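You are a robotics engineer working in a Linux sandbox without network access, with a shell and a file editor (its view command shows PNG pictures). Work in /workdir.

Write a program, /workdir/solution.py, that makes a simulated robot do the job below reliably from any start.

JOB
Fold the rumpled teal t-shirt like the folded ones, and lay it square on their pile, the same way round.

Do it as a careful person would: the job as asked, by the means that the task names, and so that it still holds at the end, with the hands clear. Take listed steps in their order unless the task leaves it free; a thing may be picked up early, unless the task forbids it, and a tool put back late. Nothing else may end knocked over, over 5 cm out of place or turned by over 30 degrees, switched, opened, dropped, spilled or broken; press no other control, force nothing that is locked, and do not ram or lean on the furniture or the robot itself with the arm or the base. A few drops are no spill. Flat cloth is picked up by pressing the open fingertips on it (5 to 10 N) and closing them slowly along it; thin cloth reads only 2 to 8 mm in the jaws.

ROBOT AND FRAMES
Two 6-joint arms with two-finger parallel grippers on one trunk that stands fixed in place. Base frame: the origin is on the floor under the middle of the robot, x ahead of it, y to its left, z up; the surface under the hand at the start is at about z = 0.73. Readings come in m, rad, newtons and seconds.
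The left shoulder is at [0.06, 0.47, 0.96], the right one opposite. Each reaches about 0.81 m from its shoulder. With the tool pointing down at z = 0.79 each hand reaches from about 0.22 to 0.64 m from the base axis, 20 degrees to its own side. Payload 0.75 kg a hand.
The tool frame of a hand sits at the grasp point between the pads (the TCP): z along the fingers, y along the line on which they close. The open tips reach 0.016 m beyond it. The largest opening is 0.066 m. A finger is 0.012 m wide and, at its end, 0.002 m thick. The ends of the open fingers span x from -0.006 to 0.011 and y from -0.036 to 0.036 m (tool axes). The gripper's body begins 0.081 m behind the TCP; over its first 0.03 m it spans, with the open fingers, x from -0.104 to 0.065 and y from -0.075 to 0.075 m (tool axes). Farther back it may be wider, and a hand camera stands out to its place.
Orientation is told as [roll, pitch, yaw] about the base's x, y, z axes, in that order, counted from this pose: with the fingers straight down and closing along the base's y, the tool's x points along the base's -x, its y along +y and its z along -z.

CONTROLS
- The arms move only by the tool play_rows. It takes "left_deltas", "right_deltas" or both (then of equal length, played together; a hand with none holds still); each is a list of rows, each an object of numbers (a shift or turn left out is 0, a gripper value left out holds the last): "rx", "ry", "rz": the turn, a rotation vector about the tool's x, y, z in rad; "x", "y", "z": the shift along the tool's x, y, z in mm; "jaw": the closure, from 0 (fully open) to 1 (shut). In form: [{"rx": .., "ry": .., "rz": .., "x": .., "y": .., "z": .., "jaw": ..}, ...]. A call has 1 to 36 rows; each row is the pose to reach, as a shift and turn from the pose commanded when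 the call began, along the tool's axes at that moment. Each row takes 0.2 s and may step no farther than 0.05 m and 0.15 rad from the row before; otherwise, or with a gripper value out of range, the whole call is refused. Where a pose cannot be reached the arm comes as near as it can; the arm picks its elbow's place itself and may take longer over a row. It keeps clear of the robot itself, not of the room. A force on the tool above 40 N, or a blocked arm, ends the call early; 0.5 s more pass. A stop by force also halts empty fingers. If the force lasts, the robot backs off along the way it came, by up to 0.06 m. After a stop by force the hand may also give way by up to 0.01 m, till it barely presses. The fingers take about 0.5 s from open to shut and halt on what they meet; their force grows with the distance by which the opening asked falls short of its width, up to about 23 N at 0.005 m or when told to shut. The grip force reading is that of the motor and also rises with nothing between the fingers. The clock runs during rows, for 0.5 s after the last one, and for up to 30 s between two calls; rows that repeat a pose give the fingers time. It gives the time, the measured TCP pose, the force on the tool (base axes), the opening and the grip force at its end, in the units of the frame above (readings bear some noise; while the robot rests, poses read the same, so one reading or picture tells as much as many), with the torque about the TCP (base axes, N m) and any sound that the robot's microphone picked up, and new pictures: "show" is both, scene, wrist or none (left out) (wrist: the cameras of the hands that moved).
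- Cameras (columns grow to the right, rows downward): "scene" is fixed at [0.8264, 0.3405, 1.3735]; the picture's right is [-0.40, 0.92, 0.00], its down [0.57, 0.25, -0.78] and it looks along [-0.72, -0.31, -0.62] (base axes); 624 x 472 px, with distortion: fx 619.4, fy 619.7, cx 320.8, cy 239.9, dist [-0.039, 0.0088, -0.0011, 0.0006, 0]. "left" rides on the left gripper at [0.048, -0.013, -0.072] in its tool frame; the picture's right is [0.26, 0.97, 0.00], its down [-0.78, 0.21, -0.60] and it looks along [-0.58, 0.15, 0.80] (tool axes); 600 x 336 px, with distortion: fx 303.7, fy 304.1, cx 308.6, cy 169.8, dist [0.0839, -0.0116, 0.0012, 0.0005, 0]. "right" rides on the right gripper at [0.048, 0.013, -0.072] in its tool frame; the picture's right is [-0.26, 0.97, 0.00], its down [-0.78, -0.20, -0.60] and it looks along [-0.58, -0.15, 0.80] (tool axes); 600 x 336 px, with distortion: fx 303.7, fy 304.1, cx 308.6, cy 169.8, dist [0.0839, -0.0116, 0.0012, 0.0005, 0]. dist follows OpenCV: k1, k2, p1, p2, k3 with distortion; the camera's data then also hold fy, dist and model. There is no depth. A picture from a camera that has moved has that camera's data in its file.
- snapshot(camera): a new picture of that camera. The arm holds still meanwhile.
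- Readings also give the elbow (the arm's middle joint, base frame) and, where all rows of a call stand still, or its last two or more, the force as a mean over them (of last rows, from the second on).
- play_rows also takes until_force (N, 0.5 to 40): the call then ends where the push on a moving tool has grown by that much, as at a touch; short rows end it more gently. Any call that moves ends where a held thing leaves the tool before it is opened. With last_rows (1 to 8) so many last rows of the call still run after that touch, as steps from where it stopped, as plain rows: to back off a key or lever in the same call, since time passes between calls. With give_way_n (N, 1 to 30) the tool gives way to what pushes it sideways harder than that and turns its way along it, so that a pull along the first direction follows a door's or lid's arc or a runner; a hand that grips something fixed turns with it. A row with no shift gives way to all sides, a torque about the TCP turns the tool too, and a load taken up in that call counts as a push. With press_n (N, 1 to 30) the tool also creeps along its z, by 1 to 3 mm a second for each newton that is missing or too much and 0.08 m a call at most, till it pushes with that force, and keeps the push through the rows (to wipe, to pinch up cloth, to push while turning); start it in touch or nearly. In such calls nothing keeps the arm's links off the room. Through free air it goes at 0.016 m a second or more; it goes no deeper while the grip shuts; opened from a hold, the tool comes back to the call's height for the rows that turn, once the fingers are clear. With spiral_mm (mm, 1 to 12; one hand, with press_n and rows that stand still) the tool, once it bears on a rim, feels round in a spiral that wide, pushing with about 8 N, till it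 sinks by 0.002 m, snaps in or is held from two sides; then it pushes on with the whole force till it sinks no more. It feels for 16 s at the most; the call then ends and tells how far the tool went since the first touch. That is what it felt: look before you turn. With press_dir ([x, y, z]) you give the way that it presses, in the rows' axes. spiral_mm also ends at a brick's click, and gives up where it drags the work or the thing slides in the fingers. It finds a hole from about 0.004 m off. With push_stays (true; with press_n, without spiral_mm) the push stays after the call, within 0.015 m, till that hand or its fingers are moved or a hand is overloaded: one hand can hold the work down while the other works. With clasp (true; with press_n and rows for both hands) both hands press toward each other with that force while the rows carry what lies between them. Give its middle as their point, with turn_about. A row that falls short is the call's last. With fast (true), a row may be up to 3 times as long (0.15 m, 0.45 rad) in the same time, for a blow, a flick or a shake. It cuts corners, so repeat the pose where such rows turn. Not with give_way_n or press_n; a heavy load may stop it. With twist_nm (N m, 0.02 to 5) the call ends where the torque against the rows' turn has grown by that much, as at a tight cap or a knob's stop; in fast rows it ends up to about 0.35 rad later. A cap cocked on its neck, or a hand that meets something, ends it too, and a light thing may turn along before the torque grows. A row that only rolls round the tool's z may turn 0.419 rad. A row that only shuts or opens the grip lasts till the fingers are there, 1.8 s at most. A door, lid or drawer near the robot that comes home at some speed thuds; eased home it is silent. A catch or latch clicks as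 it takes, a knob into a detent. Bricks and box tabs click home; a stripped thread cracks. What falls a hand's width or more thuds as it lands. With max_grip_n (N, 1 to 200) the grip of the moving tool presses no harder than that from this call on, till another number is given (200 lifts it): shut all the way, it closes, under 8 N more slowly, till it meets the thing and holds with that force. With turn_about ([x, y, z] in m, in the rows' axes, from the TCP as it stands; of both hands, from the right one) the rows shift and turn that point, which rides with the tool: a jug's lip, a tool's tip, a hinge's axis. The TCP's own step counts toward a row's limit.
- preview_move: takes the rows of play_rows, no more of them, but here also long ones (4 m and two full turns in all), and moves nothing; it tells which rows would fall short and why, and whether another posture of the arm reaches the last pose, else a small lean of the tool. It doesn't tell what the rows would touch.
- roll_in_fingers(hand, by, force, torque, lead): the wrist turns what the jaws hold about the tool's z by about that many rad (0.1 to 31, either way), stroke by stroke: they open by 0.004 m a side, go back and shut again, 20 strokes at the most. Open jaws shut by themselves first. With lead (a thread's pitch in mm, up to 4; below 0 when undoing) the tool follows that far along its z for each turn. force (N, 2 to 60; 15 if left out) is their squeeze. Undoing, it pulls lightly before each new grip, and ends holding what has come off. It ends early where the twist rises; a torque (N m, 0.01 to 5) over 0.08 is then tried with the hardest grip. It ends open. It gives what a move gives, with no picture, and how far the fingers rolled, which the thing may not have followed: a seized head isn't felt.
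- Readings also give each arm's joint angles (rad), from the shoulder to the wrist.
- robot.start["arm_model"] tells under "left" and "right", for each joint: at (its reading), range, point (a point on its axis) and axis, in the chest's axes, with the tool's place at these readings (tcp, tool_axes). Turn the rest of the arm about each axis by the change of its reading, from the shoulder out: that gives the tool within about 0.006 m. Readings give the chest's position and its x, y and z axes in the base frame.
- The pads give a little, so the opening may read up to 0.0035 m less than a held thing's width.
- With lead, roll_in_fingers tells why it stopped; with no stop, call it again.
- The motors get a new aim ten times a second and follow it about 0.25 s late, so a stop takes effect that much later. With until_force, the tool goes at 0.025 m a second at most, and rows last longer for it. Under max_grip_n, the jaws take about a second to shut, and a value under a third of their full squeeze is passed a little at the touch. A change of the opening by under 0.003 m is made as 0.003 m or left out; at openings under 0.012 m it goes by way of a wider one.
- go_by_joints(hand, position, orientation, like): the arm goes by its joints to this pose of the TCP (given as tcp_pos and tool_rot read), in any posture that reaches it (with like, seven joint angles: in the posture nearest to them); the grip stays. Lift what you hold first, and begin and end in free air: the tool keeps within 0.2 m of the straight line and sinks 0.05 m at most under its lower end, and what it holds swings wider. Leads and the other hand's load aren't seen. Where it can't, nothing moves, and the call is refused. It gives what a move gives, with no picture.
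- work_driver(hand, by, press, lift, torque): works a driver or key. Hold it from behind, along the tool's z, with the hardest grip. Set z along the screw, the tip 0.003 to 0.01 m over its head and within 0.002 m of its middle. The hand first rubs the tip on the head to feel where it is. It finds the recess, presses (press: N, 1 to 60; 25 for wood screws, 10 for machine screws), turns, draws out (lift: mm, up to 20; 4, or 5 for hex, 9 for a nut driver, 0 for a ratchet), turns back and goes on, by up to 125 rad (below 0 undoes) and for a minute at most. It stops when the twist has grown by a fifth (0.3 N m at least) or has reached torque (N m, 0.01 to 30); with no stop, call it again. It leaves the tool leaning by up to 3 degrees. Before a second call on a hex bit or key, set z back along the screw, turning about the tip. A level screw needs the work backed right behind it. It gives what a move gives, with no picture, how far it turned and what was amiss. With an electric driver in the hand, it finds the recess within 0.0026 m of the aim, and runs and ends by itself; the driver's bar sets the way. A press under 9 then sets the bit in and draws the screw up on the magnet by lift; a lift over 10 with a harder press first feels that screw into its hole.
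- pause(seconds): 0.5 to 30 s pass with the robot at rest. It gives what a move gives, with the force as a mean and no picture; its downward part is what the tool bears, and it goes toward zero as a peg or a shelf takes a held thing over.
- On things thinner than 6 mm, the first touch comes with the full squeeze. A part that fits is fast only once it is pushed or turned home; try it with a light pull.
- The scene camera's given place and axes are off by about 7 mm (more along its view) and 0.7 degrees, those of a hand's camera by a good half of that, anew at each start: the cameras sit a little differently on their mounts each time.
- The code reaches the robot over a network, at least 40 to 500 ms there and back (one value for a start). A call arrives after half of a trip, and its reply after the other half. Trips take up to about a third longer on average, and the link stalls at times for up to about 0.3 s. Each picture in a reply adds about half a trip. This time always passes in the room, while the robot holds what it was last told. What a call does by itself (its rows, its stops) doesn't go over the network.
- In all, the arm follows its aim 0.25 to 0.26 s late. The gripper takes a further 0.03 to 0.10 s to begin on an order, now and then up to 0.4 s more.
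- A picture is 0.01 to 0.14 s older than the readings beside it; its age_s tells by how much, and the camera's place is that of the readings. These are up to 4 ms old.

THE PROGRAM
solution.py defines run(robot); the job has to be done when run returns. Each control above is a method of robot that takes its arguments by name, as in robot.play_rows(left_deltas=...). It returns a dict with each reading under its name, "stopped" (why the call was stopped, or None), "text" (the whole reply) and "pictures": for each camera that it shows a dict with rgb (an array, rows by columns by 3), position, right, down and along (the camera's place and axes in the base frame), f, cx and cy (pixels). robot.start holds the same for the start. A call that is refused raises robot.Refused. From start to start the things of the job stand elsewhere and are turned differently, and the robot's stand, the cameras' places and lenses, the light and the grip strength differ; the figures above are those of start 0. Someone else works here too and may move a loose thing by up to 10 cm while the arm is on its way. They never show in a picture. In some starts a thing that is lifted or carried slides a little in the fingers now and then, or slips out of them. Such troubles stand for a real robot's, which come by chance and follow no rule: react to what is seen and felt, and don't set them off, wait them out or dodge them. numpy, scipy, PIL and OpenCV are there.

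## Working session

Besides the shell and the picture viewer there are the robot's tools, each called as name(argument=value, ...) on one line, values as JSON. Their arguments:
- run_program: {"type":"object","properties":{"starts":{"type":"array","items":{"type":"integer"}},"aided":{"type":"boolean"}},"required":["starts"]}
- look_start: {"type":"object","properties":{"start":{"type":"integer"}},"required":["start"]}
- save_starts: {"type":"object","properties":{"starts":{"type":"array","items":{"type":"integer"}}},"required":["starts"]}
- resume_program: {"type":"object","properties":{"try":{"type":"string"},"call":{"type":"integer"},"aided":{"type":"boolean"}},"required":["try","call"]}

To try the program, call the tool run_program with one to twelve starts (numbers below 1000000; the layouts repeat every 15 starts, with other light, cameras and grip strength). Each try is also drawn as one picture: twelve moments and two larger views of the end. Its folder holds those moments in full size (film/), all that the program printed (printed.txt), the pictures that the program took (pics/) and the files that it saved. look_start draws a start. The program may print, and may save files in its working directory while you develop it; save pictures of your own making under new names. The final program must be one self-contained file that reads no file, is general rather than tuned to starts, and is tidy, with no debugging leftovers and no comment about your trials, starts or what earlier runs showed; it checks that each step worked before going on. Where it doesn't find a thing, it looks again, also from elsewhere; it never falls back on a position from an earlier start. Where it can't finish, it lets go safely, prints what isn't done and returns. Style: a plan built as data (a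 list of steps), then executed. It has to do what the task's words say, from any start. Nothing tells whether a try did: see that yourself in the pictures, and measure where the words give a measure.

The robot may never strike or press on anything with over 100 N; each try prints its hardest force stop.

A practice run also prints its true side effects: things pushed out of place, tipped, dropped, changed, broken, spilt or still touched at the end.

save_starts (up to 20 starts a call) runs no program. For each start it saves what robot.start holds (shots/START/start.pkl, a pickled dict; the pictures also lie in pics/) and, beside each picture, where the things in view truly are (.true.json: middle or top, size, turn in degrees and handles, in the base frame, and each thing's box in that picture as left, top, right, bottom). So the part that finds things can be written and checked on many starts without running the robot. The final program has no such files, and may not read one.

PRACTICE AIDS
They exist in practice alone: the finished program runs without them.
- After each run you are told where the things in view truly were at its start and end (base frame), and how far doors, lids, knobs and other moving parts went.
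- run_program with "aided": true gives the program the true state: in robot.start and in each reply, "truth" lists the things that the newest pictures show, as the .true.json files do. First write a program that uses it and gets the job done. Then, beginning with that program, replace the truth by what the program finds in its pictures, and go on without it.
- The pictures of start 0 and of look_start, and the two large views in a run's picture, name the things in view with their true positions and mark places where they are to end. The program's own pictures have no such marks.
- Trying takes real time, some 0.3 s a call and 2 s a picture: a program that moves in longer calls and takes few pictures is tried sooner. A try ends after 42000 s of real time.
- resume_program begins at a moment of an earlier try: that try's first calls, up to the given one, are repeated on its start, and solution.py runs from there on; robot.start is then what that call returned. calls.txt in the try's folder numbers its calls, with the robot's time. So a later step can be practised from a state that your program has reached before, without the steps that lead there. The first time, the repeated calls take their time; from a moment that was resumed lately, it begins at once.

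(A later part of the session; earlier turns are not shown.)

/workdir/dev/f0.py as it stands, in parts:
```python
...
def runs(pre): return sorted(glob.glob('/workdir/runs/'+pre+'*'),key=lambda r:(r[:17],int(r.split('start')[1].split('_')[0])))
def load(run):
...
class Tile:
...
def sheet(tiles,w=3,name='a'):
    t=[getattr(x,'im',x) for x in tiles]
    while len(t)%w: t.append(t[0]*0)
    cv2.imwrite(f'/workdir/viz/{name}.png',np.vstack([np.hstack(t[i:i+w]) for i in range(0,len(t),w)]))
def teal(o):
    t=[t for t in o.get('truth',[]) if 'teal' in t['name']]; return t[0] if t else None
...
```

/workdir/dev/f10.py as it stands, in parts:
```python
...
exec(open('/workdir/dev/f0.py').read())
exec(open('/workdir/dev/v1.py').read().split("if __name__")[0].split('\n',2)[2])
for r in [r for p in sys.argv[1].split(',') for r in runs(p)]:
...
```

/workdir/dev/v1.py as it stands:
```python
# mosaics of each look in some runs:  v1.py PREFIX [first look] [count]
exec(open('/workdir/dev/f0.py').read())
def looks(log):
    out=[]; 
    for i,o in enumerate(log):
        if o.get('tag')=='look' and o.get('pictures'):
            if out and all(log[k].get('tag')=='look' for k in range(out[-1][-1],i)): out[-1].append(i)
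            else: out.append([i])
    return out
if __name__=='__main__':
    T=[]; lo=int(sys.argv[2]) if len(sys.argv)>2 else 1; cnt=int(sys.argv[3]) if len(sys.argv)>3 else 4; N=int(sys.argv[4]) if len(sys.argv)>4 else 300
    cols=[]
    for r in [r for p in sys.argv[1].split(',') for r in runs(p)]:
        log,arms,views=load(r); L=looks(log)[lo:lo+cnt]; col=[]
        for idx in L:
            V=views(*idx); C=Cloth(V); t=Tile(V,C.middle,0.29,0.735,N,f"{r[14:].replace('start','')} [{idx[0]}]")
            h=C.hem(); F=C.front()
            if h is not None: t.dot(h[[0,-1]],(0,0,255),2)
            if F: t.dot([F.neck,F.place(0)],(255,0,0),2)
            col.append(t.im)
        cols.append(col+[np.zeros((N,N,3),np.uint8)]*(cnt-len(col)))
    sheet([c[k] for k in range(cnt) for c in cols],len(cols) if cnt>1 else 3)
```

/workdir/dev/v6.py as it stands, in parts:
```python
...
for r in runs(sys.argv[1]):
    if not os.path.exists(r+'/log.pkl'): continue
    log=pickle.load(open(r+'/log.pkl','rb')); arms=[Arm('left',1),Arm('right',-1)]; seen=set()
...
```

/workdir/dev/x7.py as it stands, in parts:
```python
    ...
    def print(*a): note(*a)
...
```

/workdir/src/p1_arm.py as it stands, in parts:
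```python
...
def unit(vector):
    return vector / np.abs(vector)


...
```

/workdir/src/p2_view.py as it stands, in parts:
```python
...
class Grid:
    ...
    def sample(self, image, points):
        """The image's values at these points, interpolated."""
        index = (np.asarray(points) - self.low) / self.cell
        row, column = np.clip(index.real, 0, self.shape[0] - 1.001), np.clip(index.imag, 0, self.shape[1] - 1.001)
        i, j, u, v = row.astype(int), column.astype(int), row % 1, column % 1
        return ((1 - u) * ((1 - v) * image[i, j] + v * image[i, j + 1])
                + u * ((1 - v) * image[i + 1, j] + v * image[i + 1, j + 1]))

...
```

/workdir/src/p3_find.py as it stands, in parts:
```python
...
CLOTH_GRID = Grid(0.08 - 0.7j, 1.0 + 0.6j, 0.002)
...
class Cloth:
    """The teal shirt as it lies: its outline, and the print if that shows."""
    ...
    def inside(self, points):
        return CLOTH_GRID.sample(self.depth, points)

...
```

View /workdir/viz/a.png

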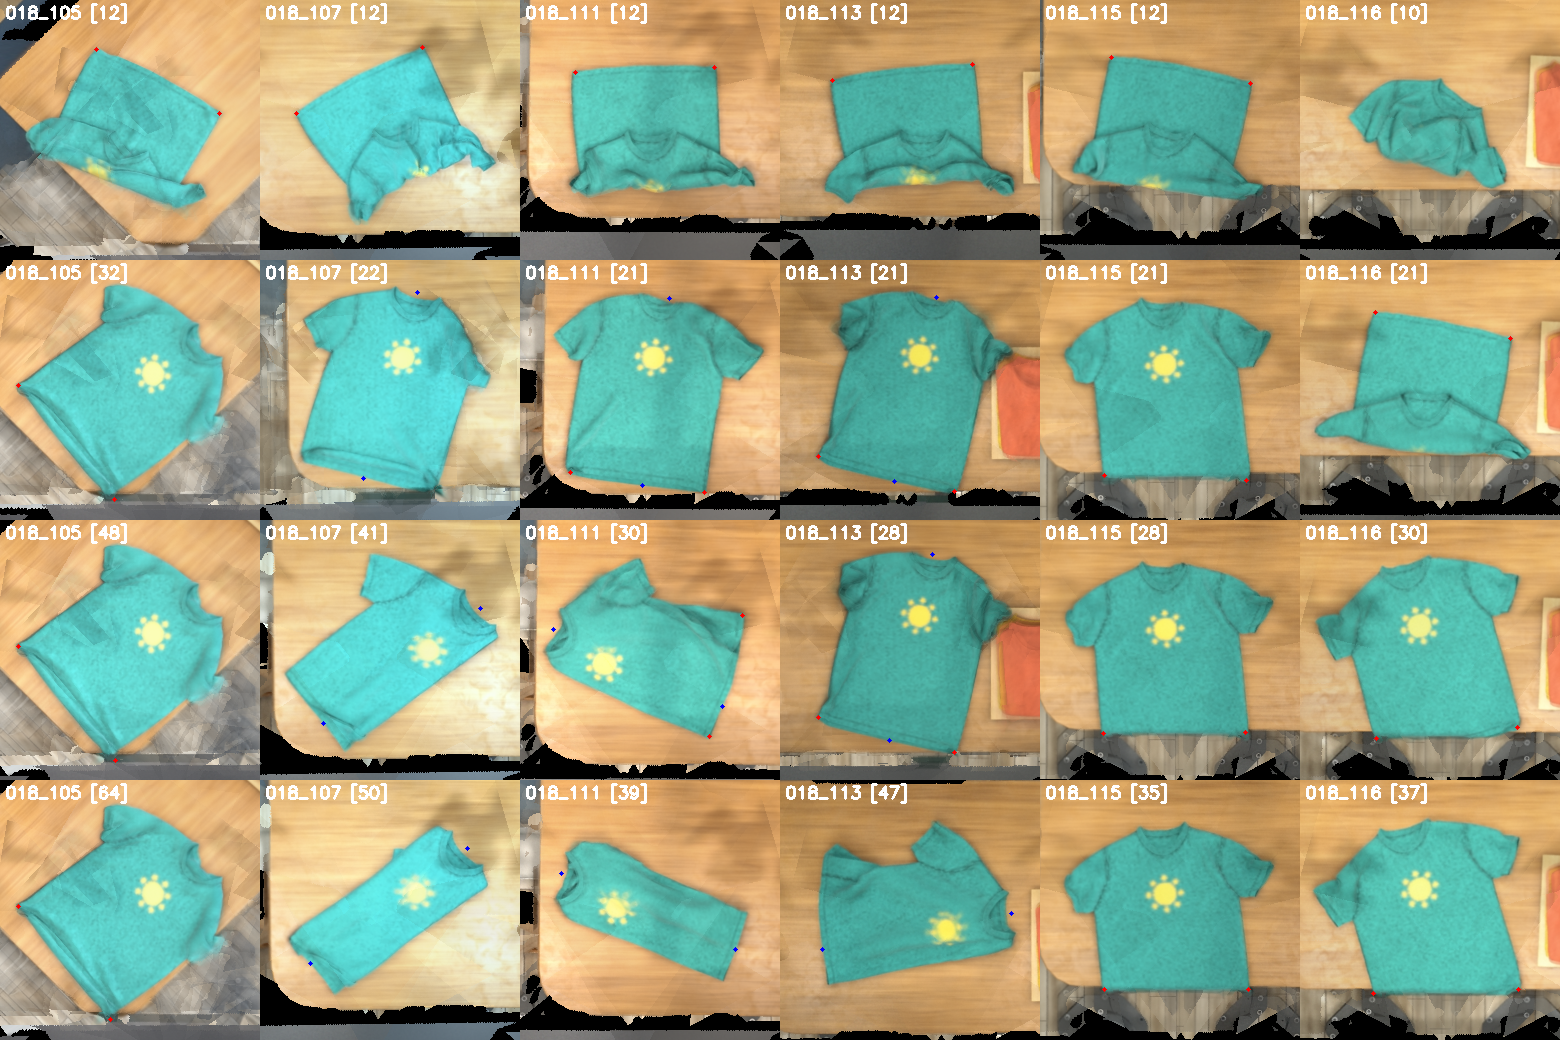

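```bash
cd /workdir; cat dev/x8.py; for s in 107 110 111 113 114 115; do echo == $s; grep -v '^{' runs/019_start$s/notes.txt | cut -c1-200 | head -30; done; cat dev/chain.py; cat dev/dry.py
```

```text
def vary(): pass
def trial(job, robot, rng, k):
    hem = job.hem; way = unit(hem[-1] - hem[0]); inward = 1j * way; mid = (hem[0] + hem[-1]) / 2
    straddle = k % 4 == 3; rows = int(rng.choice([1, 5])); poses = {}; P = {}
    for arm in job.arms:
        depth = rng.choice([-0.001, 0.004, 0.008, 0.012]); pitch = rng.choice([0.15, 0.4, 0.7]); opening = rng.choice([0.025, 0.035, 0.05])
        p = mid + way * np.sign(way.imag) * arm.side * 0.09; p = hem[np.abs(hem - p).argmin()] + inward * (0.005 if straddle else 0.02)
        best = []
        for extra in (0, 0.15, 0.3, 0.45):
            for f in (1, -1):
                axes = tool_axes(np.angle(-f * arm.side * way * np.sign(way.imag)), f * (pitch + extra)) if straddle else tool_axes(np.angle(f * inward), -f * (pitch + extra))
                pos = at(p, TABLE_Z + 0.008 * abs(axes[2, 0])) - FINGERTIP * axes[:, 2]
                best.append((arm.strain(pos, axes) + 3 * extra + 0.5 * (f < 0), pitch + extra, Pose(pos, axes)))
        c, pitch, poses[arm] = min(best, key=lambda t: t[0]); P[arm] = (depth, pitch, opening)
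        if c > 6: raise Setback(f'trial out of reach {c}')
    body = job.body; robot.tag = 'trial'
    job.travel(shifted(poses, 0.12 * UP), 0.035)
    body.move(*[Way({a: Pose(poses[a].position + 0.075 * UP, poses[a].axes) for a in poses}, None)], )
    for a in poses: a.opening = P[a][2]
    body.move(Way(shifted(poses, 0.03 * UP), rows=3))
    for a in poses: a.settle()
    deep = {a: Pose(poses[a].position - P[a][0] * UP, poses[a].axes) for a in poses}
    body.move(Way(shifted(poses, 0.008 * UP)), Way(deep, rows=2), Way(deep), Way(deep, 0.0, rows))
    F = [robot.log[-1][a.name + '_ft_force'][2] for a in poses]; Z = [1000 * (a.pose().position[2] - poses[a].position[2]) for a in poses]; st = robot.log[-1]['stopped']
    robot.tag = 'lifted'
    body.move(Way(shifted(poses, at(0.01 * inward, 0.065))), show='both')
    robot.log[-1]['trial'] = {a.name: dict(depth=P[a][0], pitch=P[a][1], opening=P[a][2], rows=rows, straddle=straddle, F=f, z=z, w=a.width) for a, f, z in zip(poses, F, Z)}
    note(k, robot.log[-1]['trial'], st); robot.tag = 'trial'
    down = shifted(poses, at(-0.004 * inward, 0.012))
    body.move(Way(down), Way(down, 0.03), Way(shifted(poses, 0.13 * UP)))
def run(robot):
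    global FLATTEN
    robot = Logged(robot); instrument(robot); job = Job(robot); rng = np.random.default_rng(START)
    try:
        job.look(); job.shake_out(); job.look()
        for k in range(12):
            if time.time() - T0 > 50 * 60 or job.hem is None: break
            try: trial(job, robot, rng, k)
            except Setback as e: note('setback', e); job.withdraw()
            robot.tag = 'between'; job.travel({arm: posture(arm, *OVERVIEWS[-1]) for arm in job.arms}, JAW_SPAN)
            if k % 3 == 2: job.look()
        job.look()
        tail = [(0.04, 0.05), (0.0, 0.02)]
        FLATTEN = FLATTEN._replace(way={107: [(0.27, 0.47), (0.40, 0.47), (0.30, 0.34)], 110: [(0.22, 0.47), (0.35, 0.47), (0.27, 0.32)], 111: [(0.24, 0.46), (0.37, 0.46), (0.30, 0.35)],
             113: [(0.20, 0.46), (0.33, 0.46), (0.28, 0.33)], 114: [(0.19, 0.47), (0.365, 0.45), (0.29, 0.35)], 115: [(0.22, 0.46), (0.35, 0.45), (0.29, 0.35)]}[START] + tail)
        job.lay_flat(); job.look()
    except Exception: note(traceback.format_exc()[-900:]); plain_print('CRASH')
    finally: save(job, robot)
== 107
  [3] 1min A 0.028
    cost 0.4 [0.32-0.02j 0.31-0.05j] [114.  96.]
    grip [0.0044, 0.0042]
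    span 0.44
    held [0.004, 0.004]
  [14] 22min A 0.080 hem
0 {'left': {'depth': np.float64(0.008), 'pitch': np.float64(0.7), 'opening': np.float64(0.035), 'rows': 1, 'straddle': False, 'F': 10.1, 'z': np.float64(2.163019346496431), 'w': 0.003}, 'right': {'dep
1 {'left': {'depth': np.float64(0.008), 'pitch': np.float64(0.4), 'opening': np.float64(0.035), 'rows': 5, 'straddle': False, 'F': 9.5, 'z': np.float64(0.40377663442348055), 'w': 0.0036}, 'right': {'d
2 {'left': {'depth': np.float64(0.012), 'pitch': np.float64(0.7), 'opening': np.float64(0.025), 'rows': 1, 'straddle': False, 'F': 12.5, 'z': np.float64(3.0649115035862318), 'w': 0.0036}, 'right': {'d
  [40] 33min A 0.074
  [43] 33min A 0.074
Traceback (most recent call last):
  File "solution.py", line 1606, in run
    job.lay_flat(); job.look()
    ~~~~~~~~~~~~^^
  File "solution.py", line 1535, in outer
    try: return inner(job, *a, **k)
                ~~~~~^^^^^^^^^^^^^^
  File "solution.py", line 1291, in lay_flat
    way, emblem = unit(self.hem[-1] - self.hem[0]), self.cloth.emblem
                       ~~~~~~~~^^^^
TypeError: 'NoneType' object is not subscriptable

== 110
  [3] 1min A 0.028
    cost 0.6 [0.4 +0.02j 0.29-0.05j] [138.  96.]
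    grip [0.0069, 0.0046]
    span 0.44
    held [0.006, 0.0043]
  [14] 22min A 0.089 hem
0 {'left': {'depth': np.float64(0.012), 'pitch': np.float64(0.4), 'opening': np.float64(0.035), 'rows': 5, 'straddle': False, 'F': 12.7, 'z': np.float64(-0.3031755553902782), 'w': 0.0072}, 'right': {'
1 {'left': {'depth': np.float64(-0.001), 'pitch': np.float64(0.15), 'opening': np.float64(0.025), 'rows': 5, 'straddle': False, 'F': 1.2, 'z': np.float64(0.7943745426456372), 'w': 0.0}, 'right': {'dep
2 {'left': {'depth': np.float64(0.008), 'pitch': np.float64(0.7), 'opening': np.float64(0.025), 'rows': 5, 'straddle': False, 'F': 11.9, 'z': np.float64(2.857479358069237), 'w': 0.002}, 'right': {'dep
  [40] 34min A 0.080
  [43] 34min A 0.080
Traceback (most recent call last):
  File "solution.py", line 1606, in run
    job.lay_flat(); job.look()
    ~~~~~~~~~~~~^^
  File "solution.py", line 1535, in outer
    try: return inner(job, *a, **k)
                ~~~~~^^^^^^^^^^^^^^
  File "solution.py", line 1291, in lay_flat
    way, emblem = unit(self.hem[-1] - self.hem[0]), self.cloth.emblem
                       ~~~~~~~~^^^^
TypeError: 'NoneType' object is not subscriptable

== 111
  [3] 1min A 0.027
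    cost 0.3 [0.4 +0.j   0.27-0.05j] [105.  90.]
    grip [0.0053, 0.0043]
    span 0.44
    held [0.0044, 0.0043]
  [14] 20min A 0.090 hem
0 {'left': {'depth': np.float64(-0.001), 'pitch': np.float64(0.7), 'opening': np.float64(0.025), 'rows': 1, 'straddle': False, 'F': 6.2, 'z': np.float64(2.72500453812885), 'w': 0.0019}, 'right': {'dep
1 {'left': {'depth': np.float64(0.012), 'pitch': np.float64(0.7), 'opening': np.float64(0.05), 'rows': 5, 'straddle': False, 'F': 10.3, 'z': np.float64(2.0286241077155376), 'w': 0.0075}, 'right': {'de
2 {'left': {'depth': np.float64(0.012), 'pitch': np.float64(0.15), 'opening': np.float64(0.025), 'rows': 1, 'straddle': False, 'F': 14.2, 'z': np.float64(0.6244721880939164), 'w': 0.0022}, 'right': {'
  [40] 33min A 0.082
  [43] 34min A 0.082
Traceback (most recent call last):
  File "solution.py", line 1606, in run
    job.lay_flat(); job.look()
    ~~~~~~~~~~~~^^
  File "solution.py", line 1535, in outer
    try: return inner(job, *a, **k)
                ~~~~~^^^^^^^^^^^^^^
  File "solution.py", line 1291, in lay_flat
    way, emblem = unit(self.hem[-1] - self.hem[0]), self.cloth.emblem
                       ~~~~~~~~^^^^
TypeError: 'NoneType' object is not subscriptable

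== 113
  [3] 1min A 0.027
    cost 2.1 [0.35+0.19j 0.29+0.08j] [136.  84.]
    grip [0.004, 0.0029]
    span 0.44
    held [0.0036, 0.0029]
  [14] 26min A 0.089 hem
0 {'left': {'depth': np.float64(-0.001), 'pitch': np.float64(0.7), 'opening': np.float64(0.025), 'rows': 1, 'straddle': False, 'F': 6.1, 'z': np.float64(2.4198272708981783), 'w': 0.0018}, 'right': {'d
1 {'left': {'depth': np.float64(0.012), 'pitch': np.float64(0.4), 'opening': np.float64(0.025), 'rows': 5, 'straddle': False, 'F': 15.8, 'z': np.float64(-1.169193879880237), 'w': 0.0022}, 'right': {'d
2 {'left': {'depth': np.float64(-0.001), 'pitch': np.float64(0.15), 'opening': np.float64(0.025), 'rows': 1, 'straddle': False, 'F': 7.7, 'z': np.float64(0.4862470684900977), 'w': 0.0025}, 'right': {'
  [39] 36min A 0.082
  [42] 37min A 0.082
Traceback (most recent call last):
  File "solution.py", line 1606, in run
    job.lay_flat(); job.look()
    ~~~~~~~~~~~~^^
  File "solution.py", line 1535, in outer
    try: return inner(job, *a, **k)
                ~~~~~^^^^^^^^^^^^^^
  File "solution.py", line 1291, in lay_flat
    way, emblem = unit(self.hem[-1] - self.hem[0]), self.cloth.emblem
                       ~~~~~~~~^^^^
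TypeError: 'NoneType' object is not subscriptable

== 114
  [3] 1min A 0.027
    cost 0.4 [0.41+0.01j 0.31-0.05j] [115.  96.]
    grip [0.007, 0.0049]
    span 0.44
    held [0.0047, 0.0044]
  [14] 24min A 0.087 hem
0 {'left': {'depth': np.float64(0.008), 'pitch': np.float64(0.7), 'opening': np.float64(0.025), 'rows': 1, 'straddle': False, 'F': 8.1, 'z': np.float64(1.3212802900769427), 'w': 0.0026}, 'right': {'de
1 {'left': {'depth': np.float64(0.012), 'pitch': np.float64(0.4), 'opening': np.float64(0.035), 'rows': 5, 'straddle': False, 'F': 11.3, 'z': np.float64(-2.0527077439620456), 'w': 0.0031}, 'right': {'
2 {'left': {'depth': np.float64(0.008), 'pitch': np.float64(0.15), 'opening': np.float64(0.05), 'rows': 1, 'straddle': False, 'F': 8.4, 'z': np.float64(-0.7475569168481355), 'w': 0.0039}, 'right': {'d
  [44] 37min A 0.080 hem
setback trial out of reach 171.21598716472704
setback trial out of reach 39.87517454119473
setback trial out of reach 16.944388702301172
  [50] 38min A 0.080
  [53] 38min A 0.080
Traceback (most recent call last):
  File "solution.py", line 1606, in run
    job.lay_flat(); job.look()
    ~~~~~~~~~~~~^^
  File "solution.py", line 1535, in outer
    try: return inner(job, *a, **k)
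                ~~~~~^^^^^^^^^^^^^^
  File "solution.py", line 1291, in lay_flat
    way, emblem = unit(self.hem[-1] - self.hem[0]), self.cloth.emblem
                       ~~~~~~~~^^^^
TypeError: 'NoneType' object is not subscriptable

== 115
  [3] 1min A 0.028
    cost 0.3 [0.42+0.09j 0.31-0.j  ] [100.  90.]
    grip [0.0035, 0.0046]
    span 0.44
    held [0.003, 0.0046]
  [14] 20min A 0.093 hem
0 {'left': {'depth': np.float64(0.008), 'pitch': np.float64(0.15), 'opening': np.float64(0.035), 'rows': 5, 'straddle': False, 'F': 10.4, 'z': np.float64(0.2973964688062214), 'w': 0.0034}, 'right': {'
1 {'left': {'depth': np.float64(-0.001), 'pitch': np.float64(0.15), 'opening': np.float64(0.025), 'rows': 5, 'straddle': False, 'F': 5.6, 'z': np.float64(1.0683576360591696), 'w': 0.0019}, 'right': {'
2 {'left': {'depth': np.float64(0.004), 'pitch': np.float64(0.4), 'opening': np.float64(0.025), 'rows': 5, 'straddle': False, 'F': 7.3, 'z': np.float64(-0.21788465419170233), 'w': 0.003}, 'right': {'d
  [40] 35min A 0.087
  [43] 35min A 0.087
Traceback (most recent call last):
  File "solution.py", line 1606, in run
    job.lay_flat(); job.look()
    ~~~~~~~~~~~~^^
  File "solution.py", line 1535, in outer
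    try: return inner(job, *a, **k)
                ~~~~~^^^^^^^^^^^^^^
  File "solution.py", line 1291, in lay_flat
    way, emblem = unit(self.hem[-1] - self.hem[0]), self.cloth.emblem
                       ~~~~~~~~^^^^
TypeError: 'NoneType' object is not subscriptable

import numpy as np
def sim(way,damp,mu=0.6,L=0.44,n=23,step=0.045,dt=0.002):
    pts=[complex(*way[0])]
    for a,b in zip(way,way[1:]):
        a,b=complex(*a),complex(*b); k=int(np.ceil(abs(b-a)/step-1e-9)); pts+=[a+(b-a)*i/k for i in range(1,k+1)]
    pts=np.array(pts); T=0.2*np.arange(len(pts)); l=L/(n-1)
    x=pts[0]-1j*l*np.arange(n); v=0*x; h=pts[0]; touch=None
    for t in np.arange(0,T[-1]+0.6,dt):
        h+=(np.interp(t,T,pts)-h)*dt/0.1
        v+=-9.81j*dt-damp*v*dt; p=x+v*dt; p[0]=h
        for it in range(30):
            for o in (0,1):
                d=p[o+1::2][:(n-o)//2]-p[o:-1:2]; c=d*(1-l/abs(d)); c=np.where(abs(d)>l,c,c*0.3)
                w=np.ones(len(c)); w[0]=0 if o==0 else 1
                p[o:-1:2]+=c*w/(1+w); p[o+1::2][:(n-o)//2]-=c/(1+w)
            pen=np.maximum(-p.imag,0); sl=(p-x).real; p=p+1j*pen-np.sign(sl)*np.minimum(abs(sl),mu*pen)
        v=(p-x)/dt; x=p
        if touch is None and x.imag.min()<1e-4: touch=x[-1].real
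    return touch,x[-1].real,x.real.max()
tail=[(0.04,0.05),(0,0.02)]
from multiprocessing import Pool
W={'now':[(0.41,0.45),(0.29,0.35)],'a':[(0.27,0.47),(0.40,0.47),(0.30,0.34)],'b':[(0.22,0.47),(0.35,0.47),(0.27,0.32)],'c':[(0.24,0.46),(0.37,0.46),(0.30,0.35)],
'd':[(0.2,0.46),(0.335,0.455),(0.29,0.33)],'e':[(0.26,0.46),(0.35,0.455),(0.29,0.335)],'f':[(0.215,0.47),(0.35,0.47),(0.33,0.39),(0.27,0.32)],'g':[(0.245,0.46),(0.38,0.46),(0.35,0.38)]}
def f(a): return sim(W[a[0]]+tail,a[1])
J=[(k,d) for k in W for d in (0.5,3,8)]
R=Pool(2).map(f,J)
for k in W: print(k,'   '.join('%.3f %.3f %.3f'%r for j,r in zip(J,R) if j[0]==k))
# dry run of solution.py against an ideal arm; pictures are stale
import sys,pickle,os,numpy as np
from scipy.spatial.transform import Rotation as Rot
class Fake:
    Refused=Exception
    def __init__(s,g,start):
        s.g=g; s.start=start; s.arms={n:g['Arm'](n,k) for n,k in (('left',1),('right',-1))}
        for a in s.arms.values(): a.take_reading(start)
        s.p={n:a.read for n,a in s.arms.items()}; s.t=0; s.w={n:0.066 for n in s.arms}; s.bad=0; s.quiet=False
    def go_by_joints(s,hand,position,orientation,like):
        s.p[hand]=(np.array(position),Rot.from_euler('xyz',orientation).as_matrix()@s.g['FINGERS_DOWN']); return s.play_rows()
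    def play_rows(s,**k):
        g=s.g; n=0
        for h,a in s.arms.items():
            rows=k.get(h+'_deltas')
            if not rows: continue
            assert len(rows)<=36
            p0,R0=s.p[h]; last=s.p[h]; ql=a.solve(*last)[0]
            for i,r in enumerate(rows):
                p=p0+R0@np.array([r[x] for x in 'xyz'])/1000; R=R0@g['turn']([r['r'+x] for x in 'xyz']); lim=3 if k.get('fast') else 1
                if np.linalg.norm(p-last[0])>0.05*lim or Rot.from_matrix(last[1].T@R).magnitude()>0.15*lim: print('   REFUSED',h,i)
                q,d=a.solve(p,R)
                if d>0.602 or q[1]>1.22 or q[2]>3.1 or abs(q[3])>3.05 or q[4]>2.19 or abs(q[5])>3.05 or abs(q-ql).max()>0.6: print('   BAD row',h,i,p.round(3),q.round(2),round(d,3)); s.bad+=1
                last=(p,R); ql=q; s.w[h]=max(0.066*(1-r['jaw']),0.003)
            s.p[h]=last; n=len(rows)
        s.t+=0.2*n+0.7
        o={k:v for k,v in s.start.items() if k!='arm_model'}; o['time_s']=round(s.t,1); o['stopped']=None
        for h,(p,R) in s.p.items():
            o[h+'_tcp_pos']=list(p); o[h+'_tool_rot']=list(Rot.from_matrix(R@g['FINGERS_DOWN']).as_euler('xyz')); o[h+'_gripper_width']=s.w[h]
            q=s.arms[h].solve(p,R)[0].copy(); q[[0,3,5]]*=-s.arms[h].side; o[h+'_joint angles']=list(np.insert(q,2,0))
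        o['pictures']={}
        for h,a in s.arms.items():
            if k.get('show') and h+'_deltas' in k:
                P=dict(s.start['pictures'][h]); M=s.p[h][1]@a.read.axes.T
                P['position']=s.p[h][0]+M@(P['position']-a.read.position)
                for x in ('right','down','along'): P[x]=M@P[x]
                o['pictures'][h]=P
        return o
if __name__=='__main__':
    os.chdir('/tmp'); g={}; exec(open('/workdir/solution.py').read(),g)
    f=Fake(g,pickle.load(open('/workdir/shots/1/start.pkl','rb'))); job=g['Job'](f)
    v=job.views_from(sorted(g['SURVEY']+g['OVERVIEWS'],key=lambda n:job.arms[0].solve(*g['posture'](job.arms[0],*n))[0][5])); print(f.t)
    for a in job.arms: g['mask_fingers'](a,v)
    job.views_from(g['OVERVIEWS'][-1:])
    for near in (0.4-0.55j,0.45-0.31j,0.79-0.36j):
        for v in job.close_views(near+0.14*np.exp(0.25j*np.pi*np.arange(8)),0.78,3): print(job.arms[1].goal.position)
    print(f.t)
```

```bash
cd /workdir; cat > dev/chain2.py <<'E'
import numpy as np,sys
# vectorised chain model: many ways at once; rows given explicitly
def sim(P,damp,mu=0.6,L=0.45,n=19,dt=0.003):
    P=np.array(P); B=len(P); T=0.2*np.arange(P.shape[1]); l=L/(n-1)
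    x=P[:,:1]-1j*l*np.arange(n); v=0*x; h=P[:,0].copy(); touch=np.full(B,np.nan); far=np.zeros(B)
    for t in np.arange(0,T[-1]+0.6,dt):
        k=min(int(t/0.2),len(T)-2); s=min(t/0.2-k,1)
        h+=(P[:,k]*(1-s)+P[:,k+1]*s-h)*dt/0.12
        v+=-9.81j*dt-damp[:,None]*v*dt; p=x+v*dt; p[:,0]=h
        for it in range(25):
            for o in (0,1):
                d=p[:,o+1::2][:,:(n-o)//2]-p[:,o:-1:2]; c=d*(1-l/abs(d)); c=np.where(abs(d)>l,c,c*0.3)
                w=np.ones(c.shape[1]); w[0]=0 if o==0 else 1
                p[:,o:-1:2]+=c*w/(1+w); p[:,o+1::2][:,:(n-o)//2]-=c/(1+w)
            pen=np.maximum(-p.imag,0); sl=(p-x).real; p=p+1j*pen-np.sign(sl)*np.minimum(abs(sl),mu*pen)
        v=(p-x)/dt; x=p
        on=x[:,-1].imag<2e-3; far=np.where(on,np.maximum(far,x[:,-1].real),far)
    return far,x[:,-1].real
def rows(way,N=26):
    pts=[complex(*way[0][:2])]
    for a,b in zip(way,way[1:]):
        k=b[2] if len(b)>2 else int(np.ceil(abs(complex(*b)-complex(*a[:2]))/0.045-1e-9)); a,b=complex(*a[:2]),complex(*b[:2]); pts+=[a+(b-a)*i/k for i in range(1,k+1)]
    return pts+pts[-1:]*(N-len(pts))
tail=[(0.04,0.05),(0,0.02)]
if __name__=='__main__':
  W={'now':[(0.41,0.45),(0.29,0.35)],'a':[(0.27,0.47),(0.40,0.47),(0.30,0.34)],'g':[(0.245,0.46),(0.38,0.46),(0.35,0.38)],
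   'f1':[(0.16,0.48),(0.36,0.47,2),(0.33,0.36,1),(0.26,0.27)],'f2':[(0.10,0.48),(0.36,0.47,3),(0.33,0.36,1),(0.26,0.27)],
   'f3':[(0.16,0.48),(0.36,0.46,2),(0.35,0.34,1),(0.28,0.26,1)],'f4':[(0.16,0.48),(0.36,0.47,2),(0.35,0.42,1),(0.30,0.31,1)],
   'f5':[(0.10,0.48),(0.36,0.46,2),(0.34,0.38,1),(0.28,0.28,1)],'f6':[(0.12,0.48),(0.33,0.46,2),(0.32,0.38,1),(0.27,0.28,1)],
   'f7':[(0.2,0.48),(0.36,0.46,2),(0.35,0.38,1),(0.29,0.31,1)]}
  D=[0.5,2,4,8]
  f,e=sim([rows(w+tail) for w in W.values() for d in D],np.array(D*len(W),float))
  for i,k in enumerate(W): print(k.ljust(4),'   '.join('%.3f %.3f'%(f[i*4+j],e[i*4+j]) for j in range(4)))
E
time python dev/chain2.py
```

```text
now  0.411 0.392   0.411 0.392   0.411 0.392   0.411 0.392
a    0.464 0.430   0.418 0.392   0.383 0.342   0.344 0.342
g    0.404 0.392   0.369 0.342   0.340 0.292   0.306 0.292
f1   0.348 0.292   0.288 0.242   0.244 0.192   0.197 0.142
f2   0.400 0.342   0.331 0.292   0.276 0.242   0.209 0.142
f3   0.311 0.241   0.260 0.191   0.224 0.142   0.188 0.092
f4   0.417 0.342   0.341 0.292   0.286 0.242   0.233 0.192
f5   0.406 0.291   0.310 0.241   0.242 0.191   0.176 0.092
f6   0.334 0.291   0.268 0.191   0.219 0.191   0.170 0.142
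f7   0.338 0.292   0.294 0.242   0.262 0.192   0.230 0.192
real	0m3.257s
user	0m3.305s
sys	0m0.016s
```

```bash
cd /workdir; python dev/v1.py 018_start107,018_start111,018_start113,018_start105,018_start115,018_start116 2 1 500
```

```text
(no output)
```

View /workdir/viz/a.png

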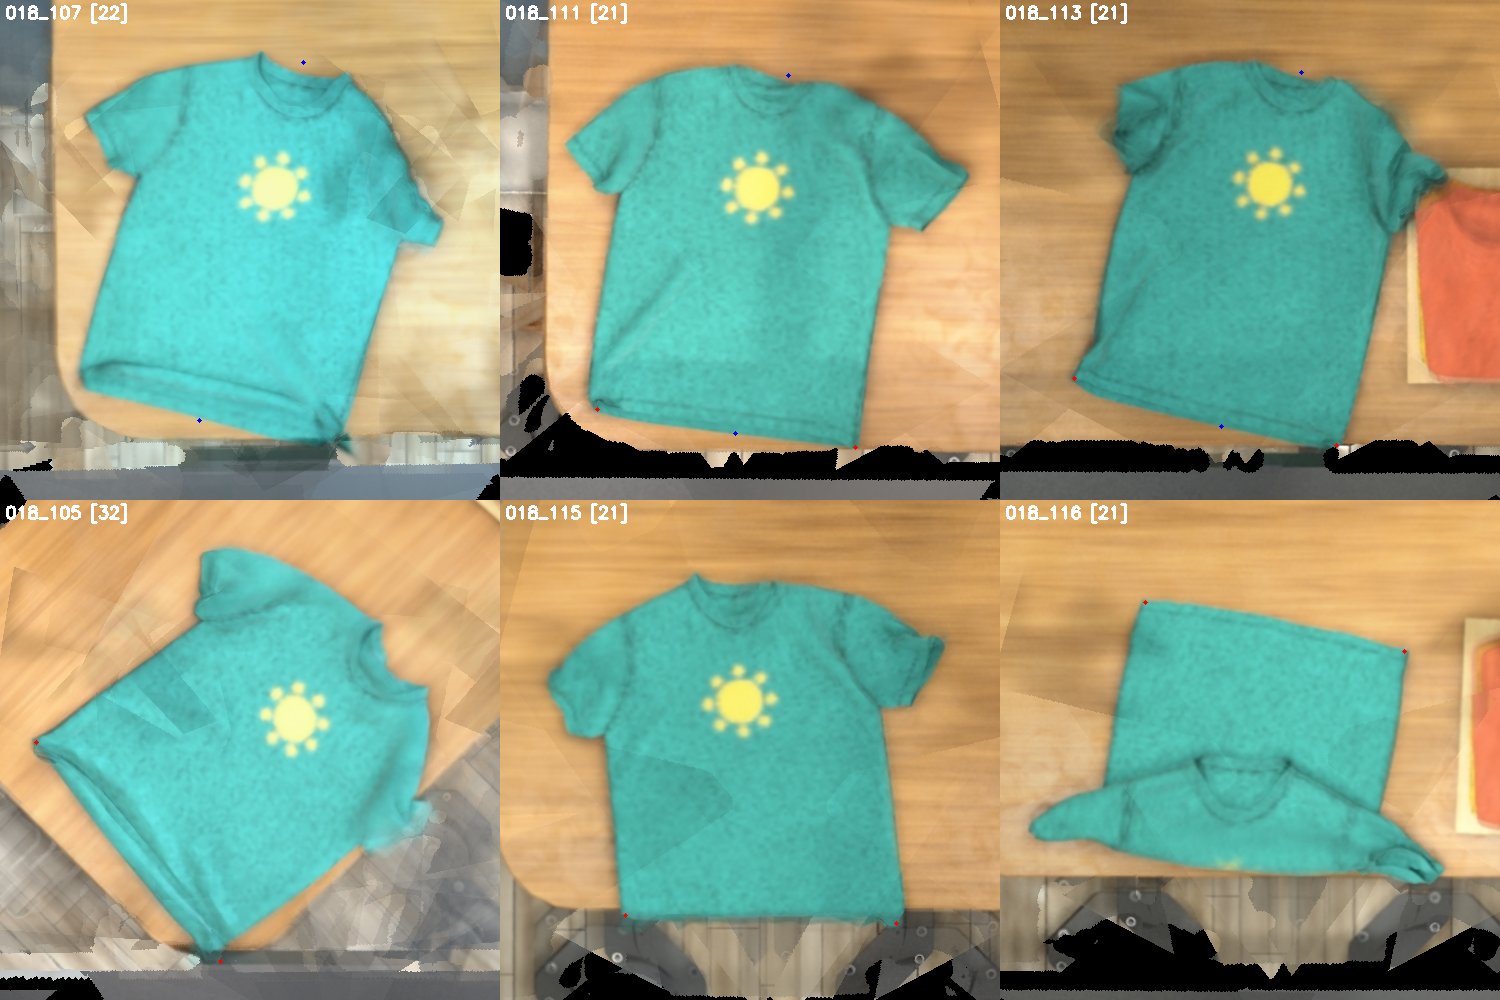

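```bash
cd /workdir; cat > /tmp/s.py <<'E'
import sys; sys.path.insert(0,'/workdir/dev')
from chain2 import *
rng=np.random.default_rng(0)
W=[]
for x0 in (0.1,0.16,0.22):
  for k in (1,2,3,4):
    if (0.36-x0)/k>0.14: continue
    for hold in (0,1,2):
      for mid in ((0.36,0.42,1),(0.34,0.38,1),(0.33,0.34,1)):
        W.append([(x0,0.48),(0.36,0.47,k)]+[(0.36,0.47,1)]*hold+[mid,(0.27,0.30)])
D=[0.5,2,4,8]
f,e=sim([rows(w+tail) for w in W for d in D],np.array(D*len(W),float)); f=f.reshape(-1,4); e=e.reshape(-1,4)
for i in np.argsort(-np.minimum(f[:,:3],0.48).sum(1))[:14]: print(W[i],f[i].round(3),e[i].round(2))
E
python /tmp/s.py
```

```text
[(0.1, 0.48), (0.36, 0.47, 2), (0.36, 0.47, 1), (0.36, 0.47, 1), (0.33, 0.34, 1), (0.27, 0.3)] [0.554 0.514 0.444 0.334] [0.39 0.44 0.39 0.29]
[(0.1, 0.48), (0.36, 0.47, 2), (0.36, 0.47, 1), (0.36, 0.47, 1), (0.34, 0.38, 1), (0.27, 0.3)] [0.524 0.496 0.441 0.337] [0.34 0.44 0.39 0.29]
[(0.16, 0.48), (0.36, 0.47, 2), (0.36, 0.47, 1), (0.36, 0.47, 1), (0.33, 0.34, 1), (0.27, 0.3)] [0.526 0.484 0.425 0.34 ] [0.44 0.44 0.39 0.29]
[(0.1, 0.48), (0.36, 0.47, 2), (0.36, 0.47, 1), (0.36, 0.47, 1), (0.36, 0.42, 1), (0.27, 0.3)] [0.486 0.471 0.434 0.345] [0.33 0.39 0.43 0.29]
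[(0.1, 0.48), (0.36, 0.47, 3), (0.36, 0.47, 1), (0.36, 0.47, 1), (0.33, 0.34, 1), (0.27, 0.3)] [0.493 0.472 0.427 0.345] [0.44 0.44 0.39 0.34]
[(0.16, 0.48), (0.36, 0.47, 2), (0.36, 0.47, 1), (0.36, 0.47, 1), (0.34, 0.38, 1), (0.27, 0.3)] [0.504 0.473 0.423 0.343] [0.39 0.44 0.39 0.29]
[(0.22, 0.48), (0.36, 0.47, 1), (0.36, 0.47, 1), (0.36, 0.47, 1), (0.33, 0.34, 1), (0.27, 0.3)] [0.537 0.486 0.414 0.333] [0.44 0.44 0.39 0.29]
[(0.22, 0.48), (0.36, 0.47, 1), (0.36, 0.47, 1), (0.36, 0.47, 1), (0.34, 0.38, 1), (0.27, 0.3)] [0.517 0.473 0.414 0.337] [0.43 0.44 0.39 0.29]
[(0.1, 0.48), (0.36, 0.47, 3), (0.36, 0.47, 1), (0.36, 0.47, 1), (0.34, 0.38, 1), (0.27, 0.3)] [0.473 0.46  0.424 0.348] [0.39 0.44 0.39 0.34]
[(0.1, 0.48), (0.36, 0.47, 3), (0.36, 0.47, 1), (0.36, 0.42, 1), (0.27, 0.3)] [0.505 0.479 0.395 0.309] [0.39 0.44 0.39 0.29]
[(0.22, 0.48), (0.36, 0.47, 1), (0.36, 0.47, 1), (0.36, 0.47, 1), (0.36, 0.42, 1), (0.27, 0.3)] [0.486 0.456 0.412 0.344] [0.39 0.44 0.39 0.29]
[(0.16, 0.48), (0.36, 0.47, 2), (0.36, 0.47, 1), (0.36, 0.47, 1), (0.36, 0.42, 1), (0.27, 0.3)] [0.473 0.454 0.419 0.349] [0.34 0.39 0.39 0.34]
[(0.1, 0.48), (0.36, 0.47, 2), (0.36, 0.47, 1), (0.36, 0.42, 1), (0.27, 0.3)] [0.535 0.508 0.385 0.292] [0.34 0.44 0.34 0.29]
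[(0.16, 0.48), (0.36, 0.47, 2), (0.36, 0.47, 1), (0.36, 0.42, 1), (0.27, 0.3)] [0.522 0.481 0.377 0.302] [0.39 0.44 0.34 0.29]
```

```bash
cd /workdir; cat dev/f10.py; cat > dev/f13.py <<'E'
# collect cloth states with emblem + truth into a cache
exec(open('/workdir/dev/v1.py').read().split("if __name__")[0])
out=[]
for r in [r for p in sys.argv[1].split(',') for r in runs(p)]:
    if not os.path.exists(r+'/log.pkl'): continue
    log,arms,views=load(r)
    for idx in looks(log):
        if len(idx)<3: continue
        V=views(*idx[:3]); C=Cloth(V)
        if C.area<0.05 or C.emblem is None: continue
        T=[teal(log[i]) for i in idx if teal(log[i])]
        out.append((r[14:].replace('start','')+f'[{idx[0]}]',r,idx[:3],T[-1] if T else None))
pickle.dump(out,open('/tmp/states.pkl','wb')); print(len(out)); print(out[-1])
E
time python dev/f13.py 012,013,015,016,017,018
```

```text
# Front / hem on logged looks
exec(open('/workdir/dev/f0.py').read())
exec(open('/workdir/dev/v1.py').read().split("if __name__")[0].split('\n',2)[2])
for r in [r for p in sys.argv[1].split(',') for r in runs(p)]:
    log,arms,views=load(r)
    for idx in looks(log):
        V=views(*idx); C=Cloth(V)
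        if not C.area: continue
        F=C.front(); s=f'{r[14:]} [{idx[0]}] area {C.area:.3f} whole {C.whole} hem {C.hem() is not None} tips {abs(np.subtract(*C.tips(0.024))):.3f}'
        if F: s+=f' L {F.length:.3f} open {F.open} half {F.half_width(1):.3f} {F.half_width(-1):.3f} unev {F.unevenness(1):.3f} {F.unevenness(-1):.3f} skew {np.angle(F.way/(F.neck-C.emblem)):.3f}'
        P=Cloth(V,0.75).folded(0) if C.area<0.055 else None
        print(s,P and np.round(P,3))
58
('018_116[102]', '/workdir/runs/018_start116', [102, 103, 104], {'name': 'small teal t-shirt', 'centre': [0.436, 0.06, 0.738], 'corners': [[0.273, -0.137, 0.739], [0.571, -0.122, 0.734], [0.647, 0.107, 0.736], [0.359, 0.262, 0.746]], 'top_z': 0.767, 'own_corners': [[0.312, -0.142, 0.732], [0.502, -0.135, 0.737], [0.641, 0.102, 0.738], [0.453, 0.155, 0.736]], 'lies_open': 0.73, 'neck': [0.435, 0.257, 0.732]})
real	0m23.523s
user	0m22.143s
sys	0m2.344s
```

```bash
cd /workdir; cat > dev/f14.py <<'E'
exec(open('/workdir/dev/f0.py').read())
S=pickle.load(open('/tmp/states.pkl','rb')); cache={}; out=[]
for name,r,idx,T in S:
    if r not in cache: cache={r:load(r)}
    V=cache[r][2](*idx); C=Cloth(V); t=Tile(V,C.middle,0.29,0.735,580)
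    out.append((name,{k:v for k,v in C.__dict__.items()},T,t.im))
pickle.dump(out,open('/tmp/cloths.pkl','wb'))
E
python dev/f14.py; cat > dev/f15.py <<'E'
exec(open('/workdir/dev/f0.py').read())
D=pickle.load(open('/tmp/cloths.pkl','rb')); T=[]
for name,d,tr,im in D:
    C=Cloth.__new__(Cloth); C.__dict__.update(d)
    if tr is None: continue
    n=complex(*tr['neck'][:2]); w=unit(n-C.emblem)
    if abs(abs(n-C.emblem)-0.14)>0.04: continue
    loc=np.arange(0.17,0.04,-0.001)[:,None]+1j*np.arange(0.09,-0.09,-0.001)
    a=CLOTH_GRID.sample(C.creases,C.emblem+w*loc); m=C.inside(C.emblem+w*loc)>0
    g=np.clip(200-a*1500,0,255)*m; g=cv2.cvtColor(g.astype(np.uint8),cv2.COLOR_GRAY2BGR)
    cv2.circle(g,(90,int(1000*(0.17-abs(n-C.emblem)))),2,(0,0,255),-1); cv2.putText(g,name[1:],(2,125),0,0.45,(255,0,0),1); T.append(g)
sheet(T,8)
E
python dev/f15.py
```

```text
(no output)
```

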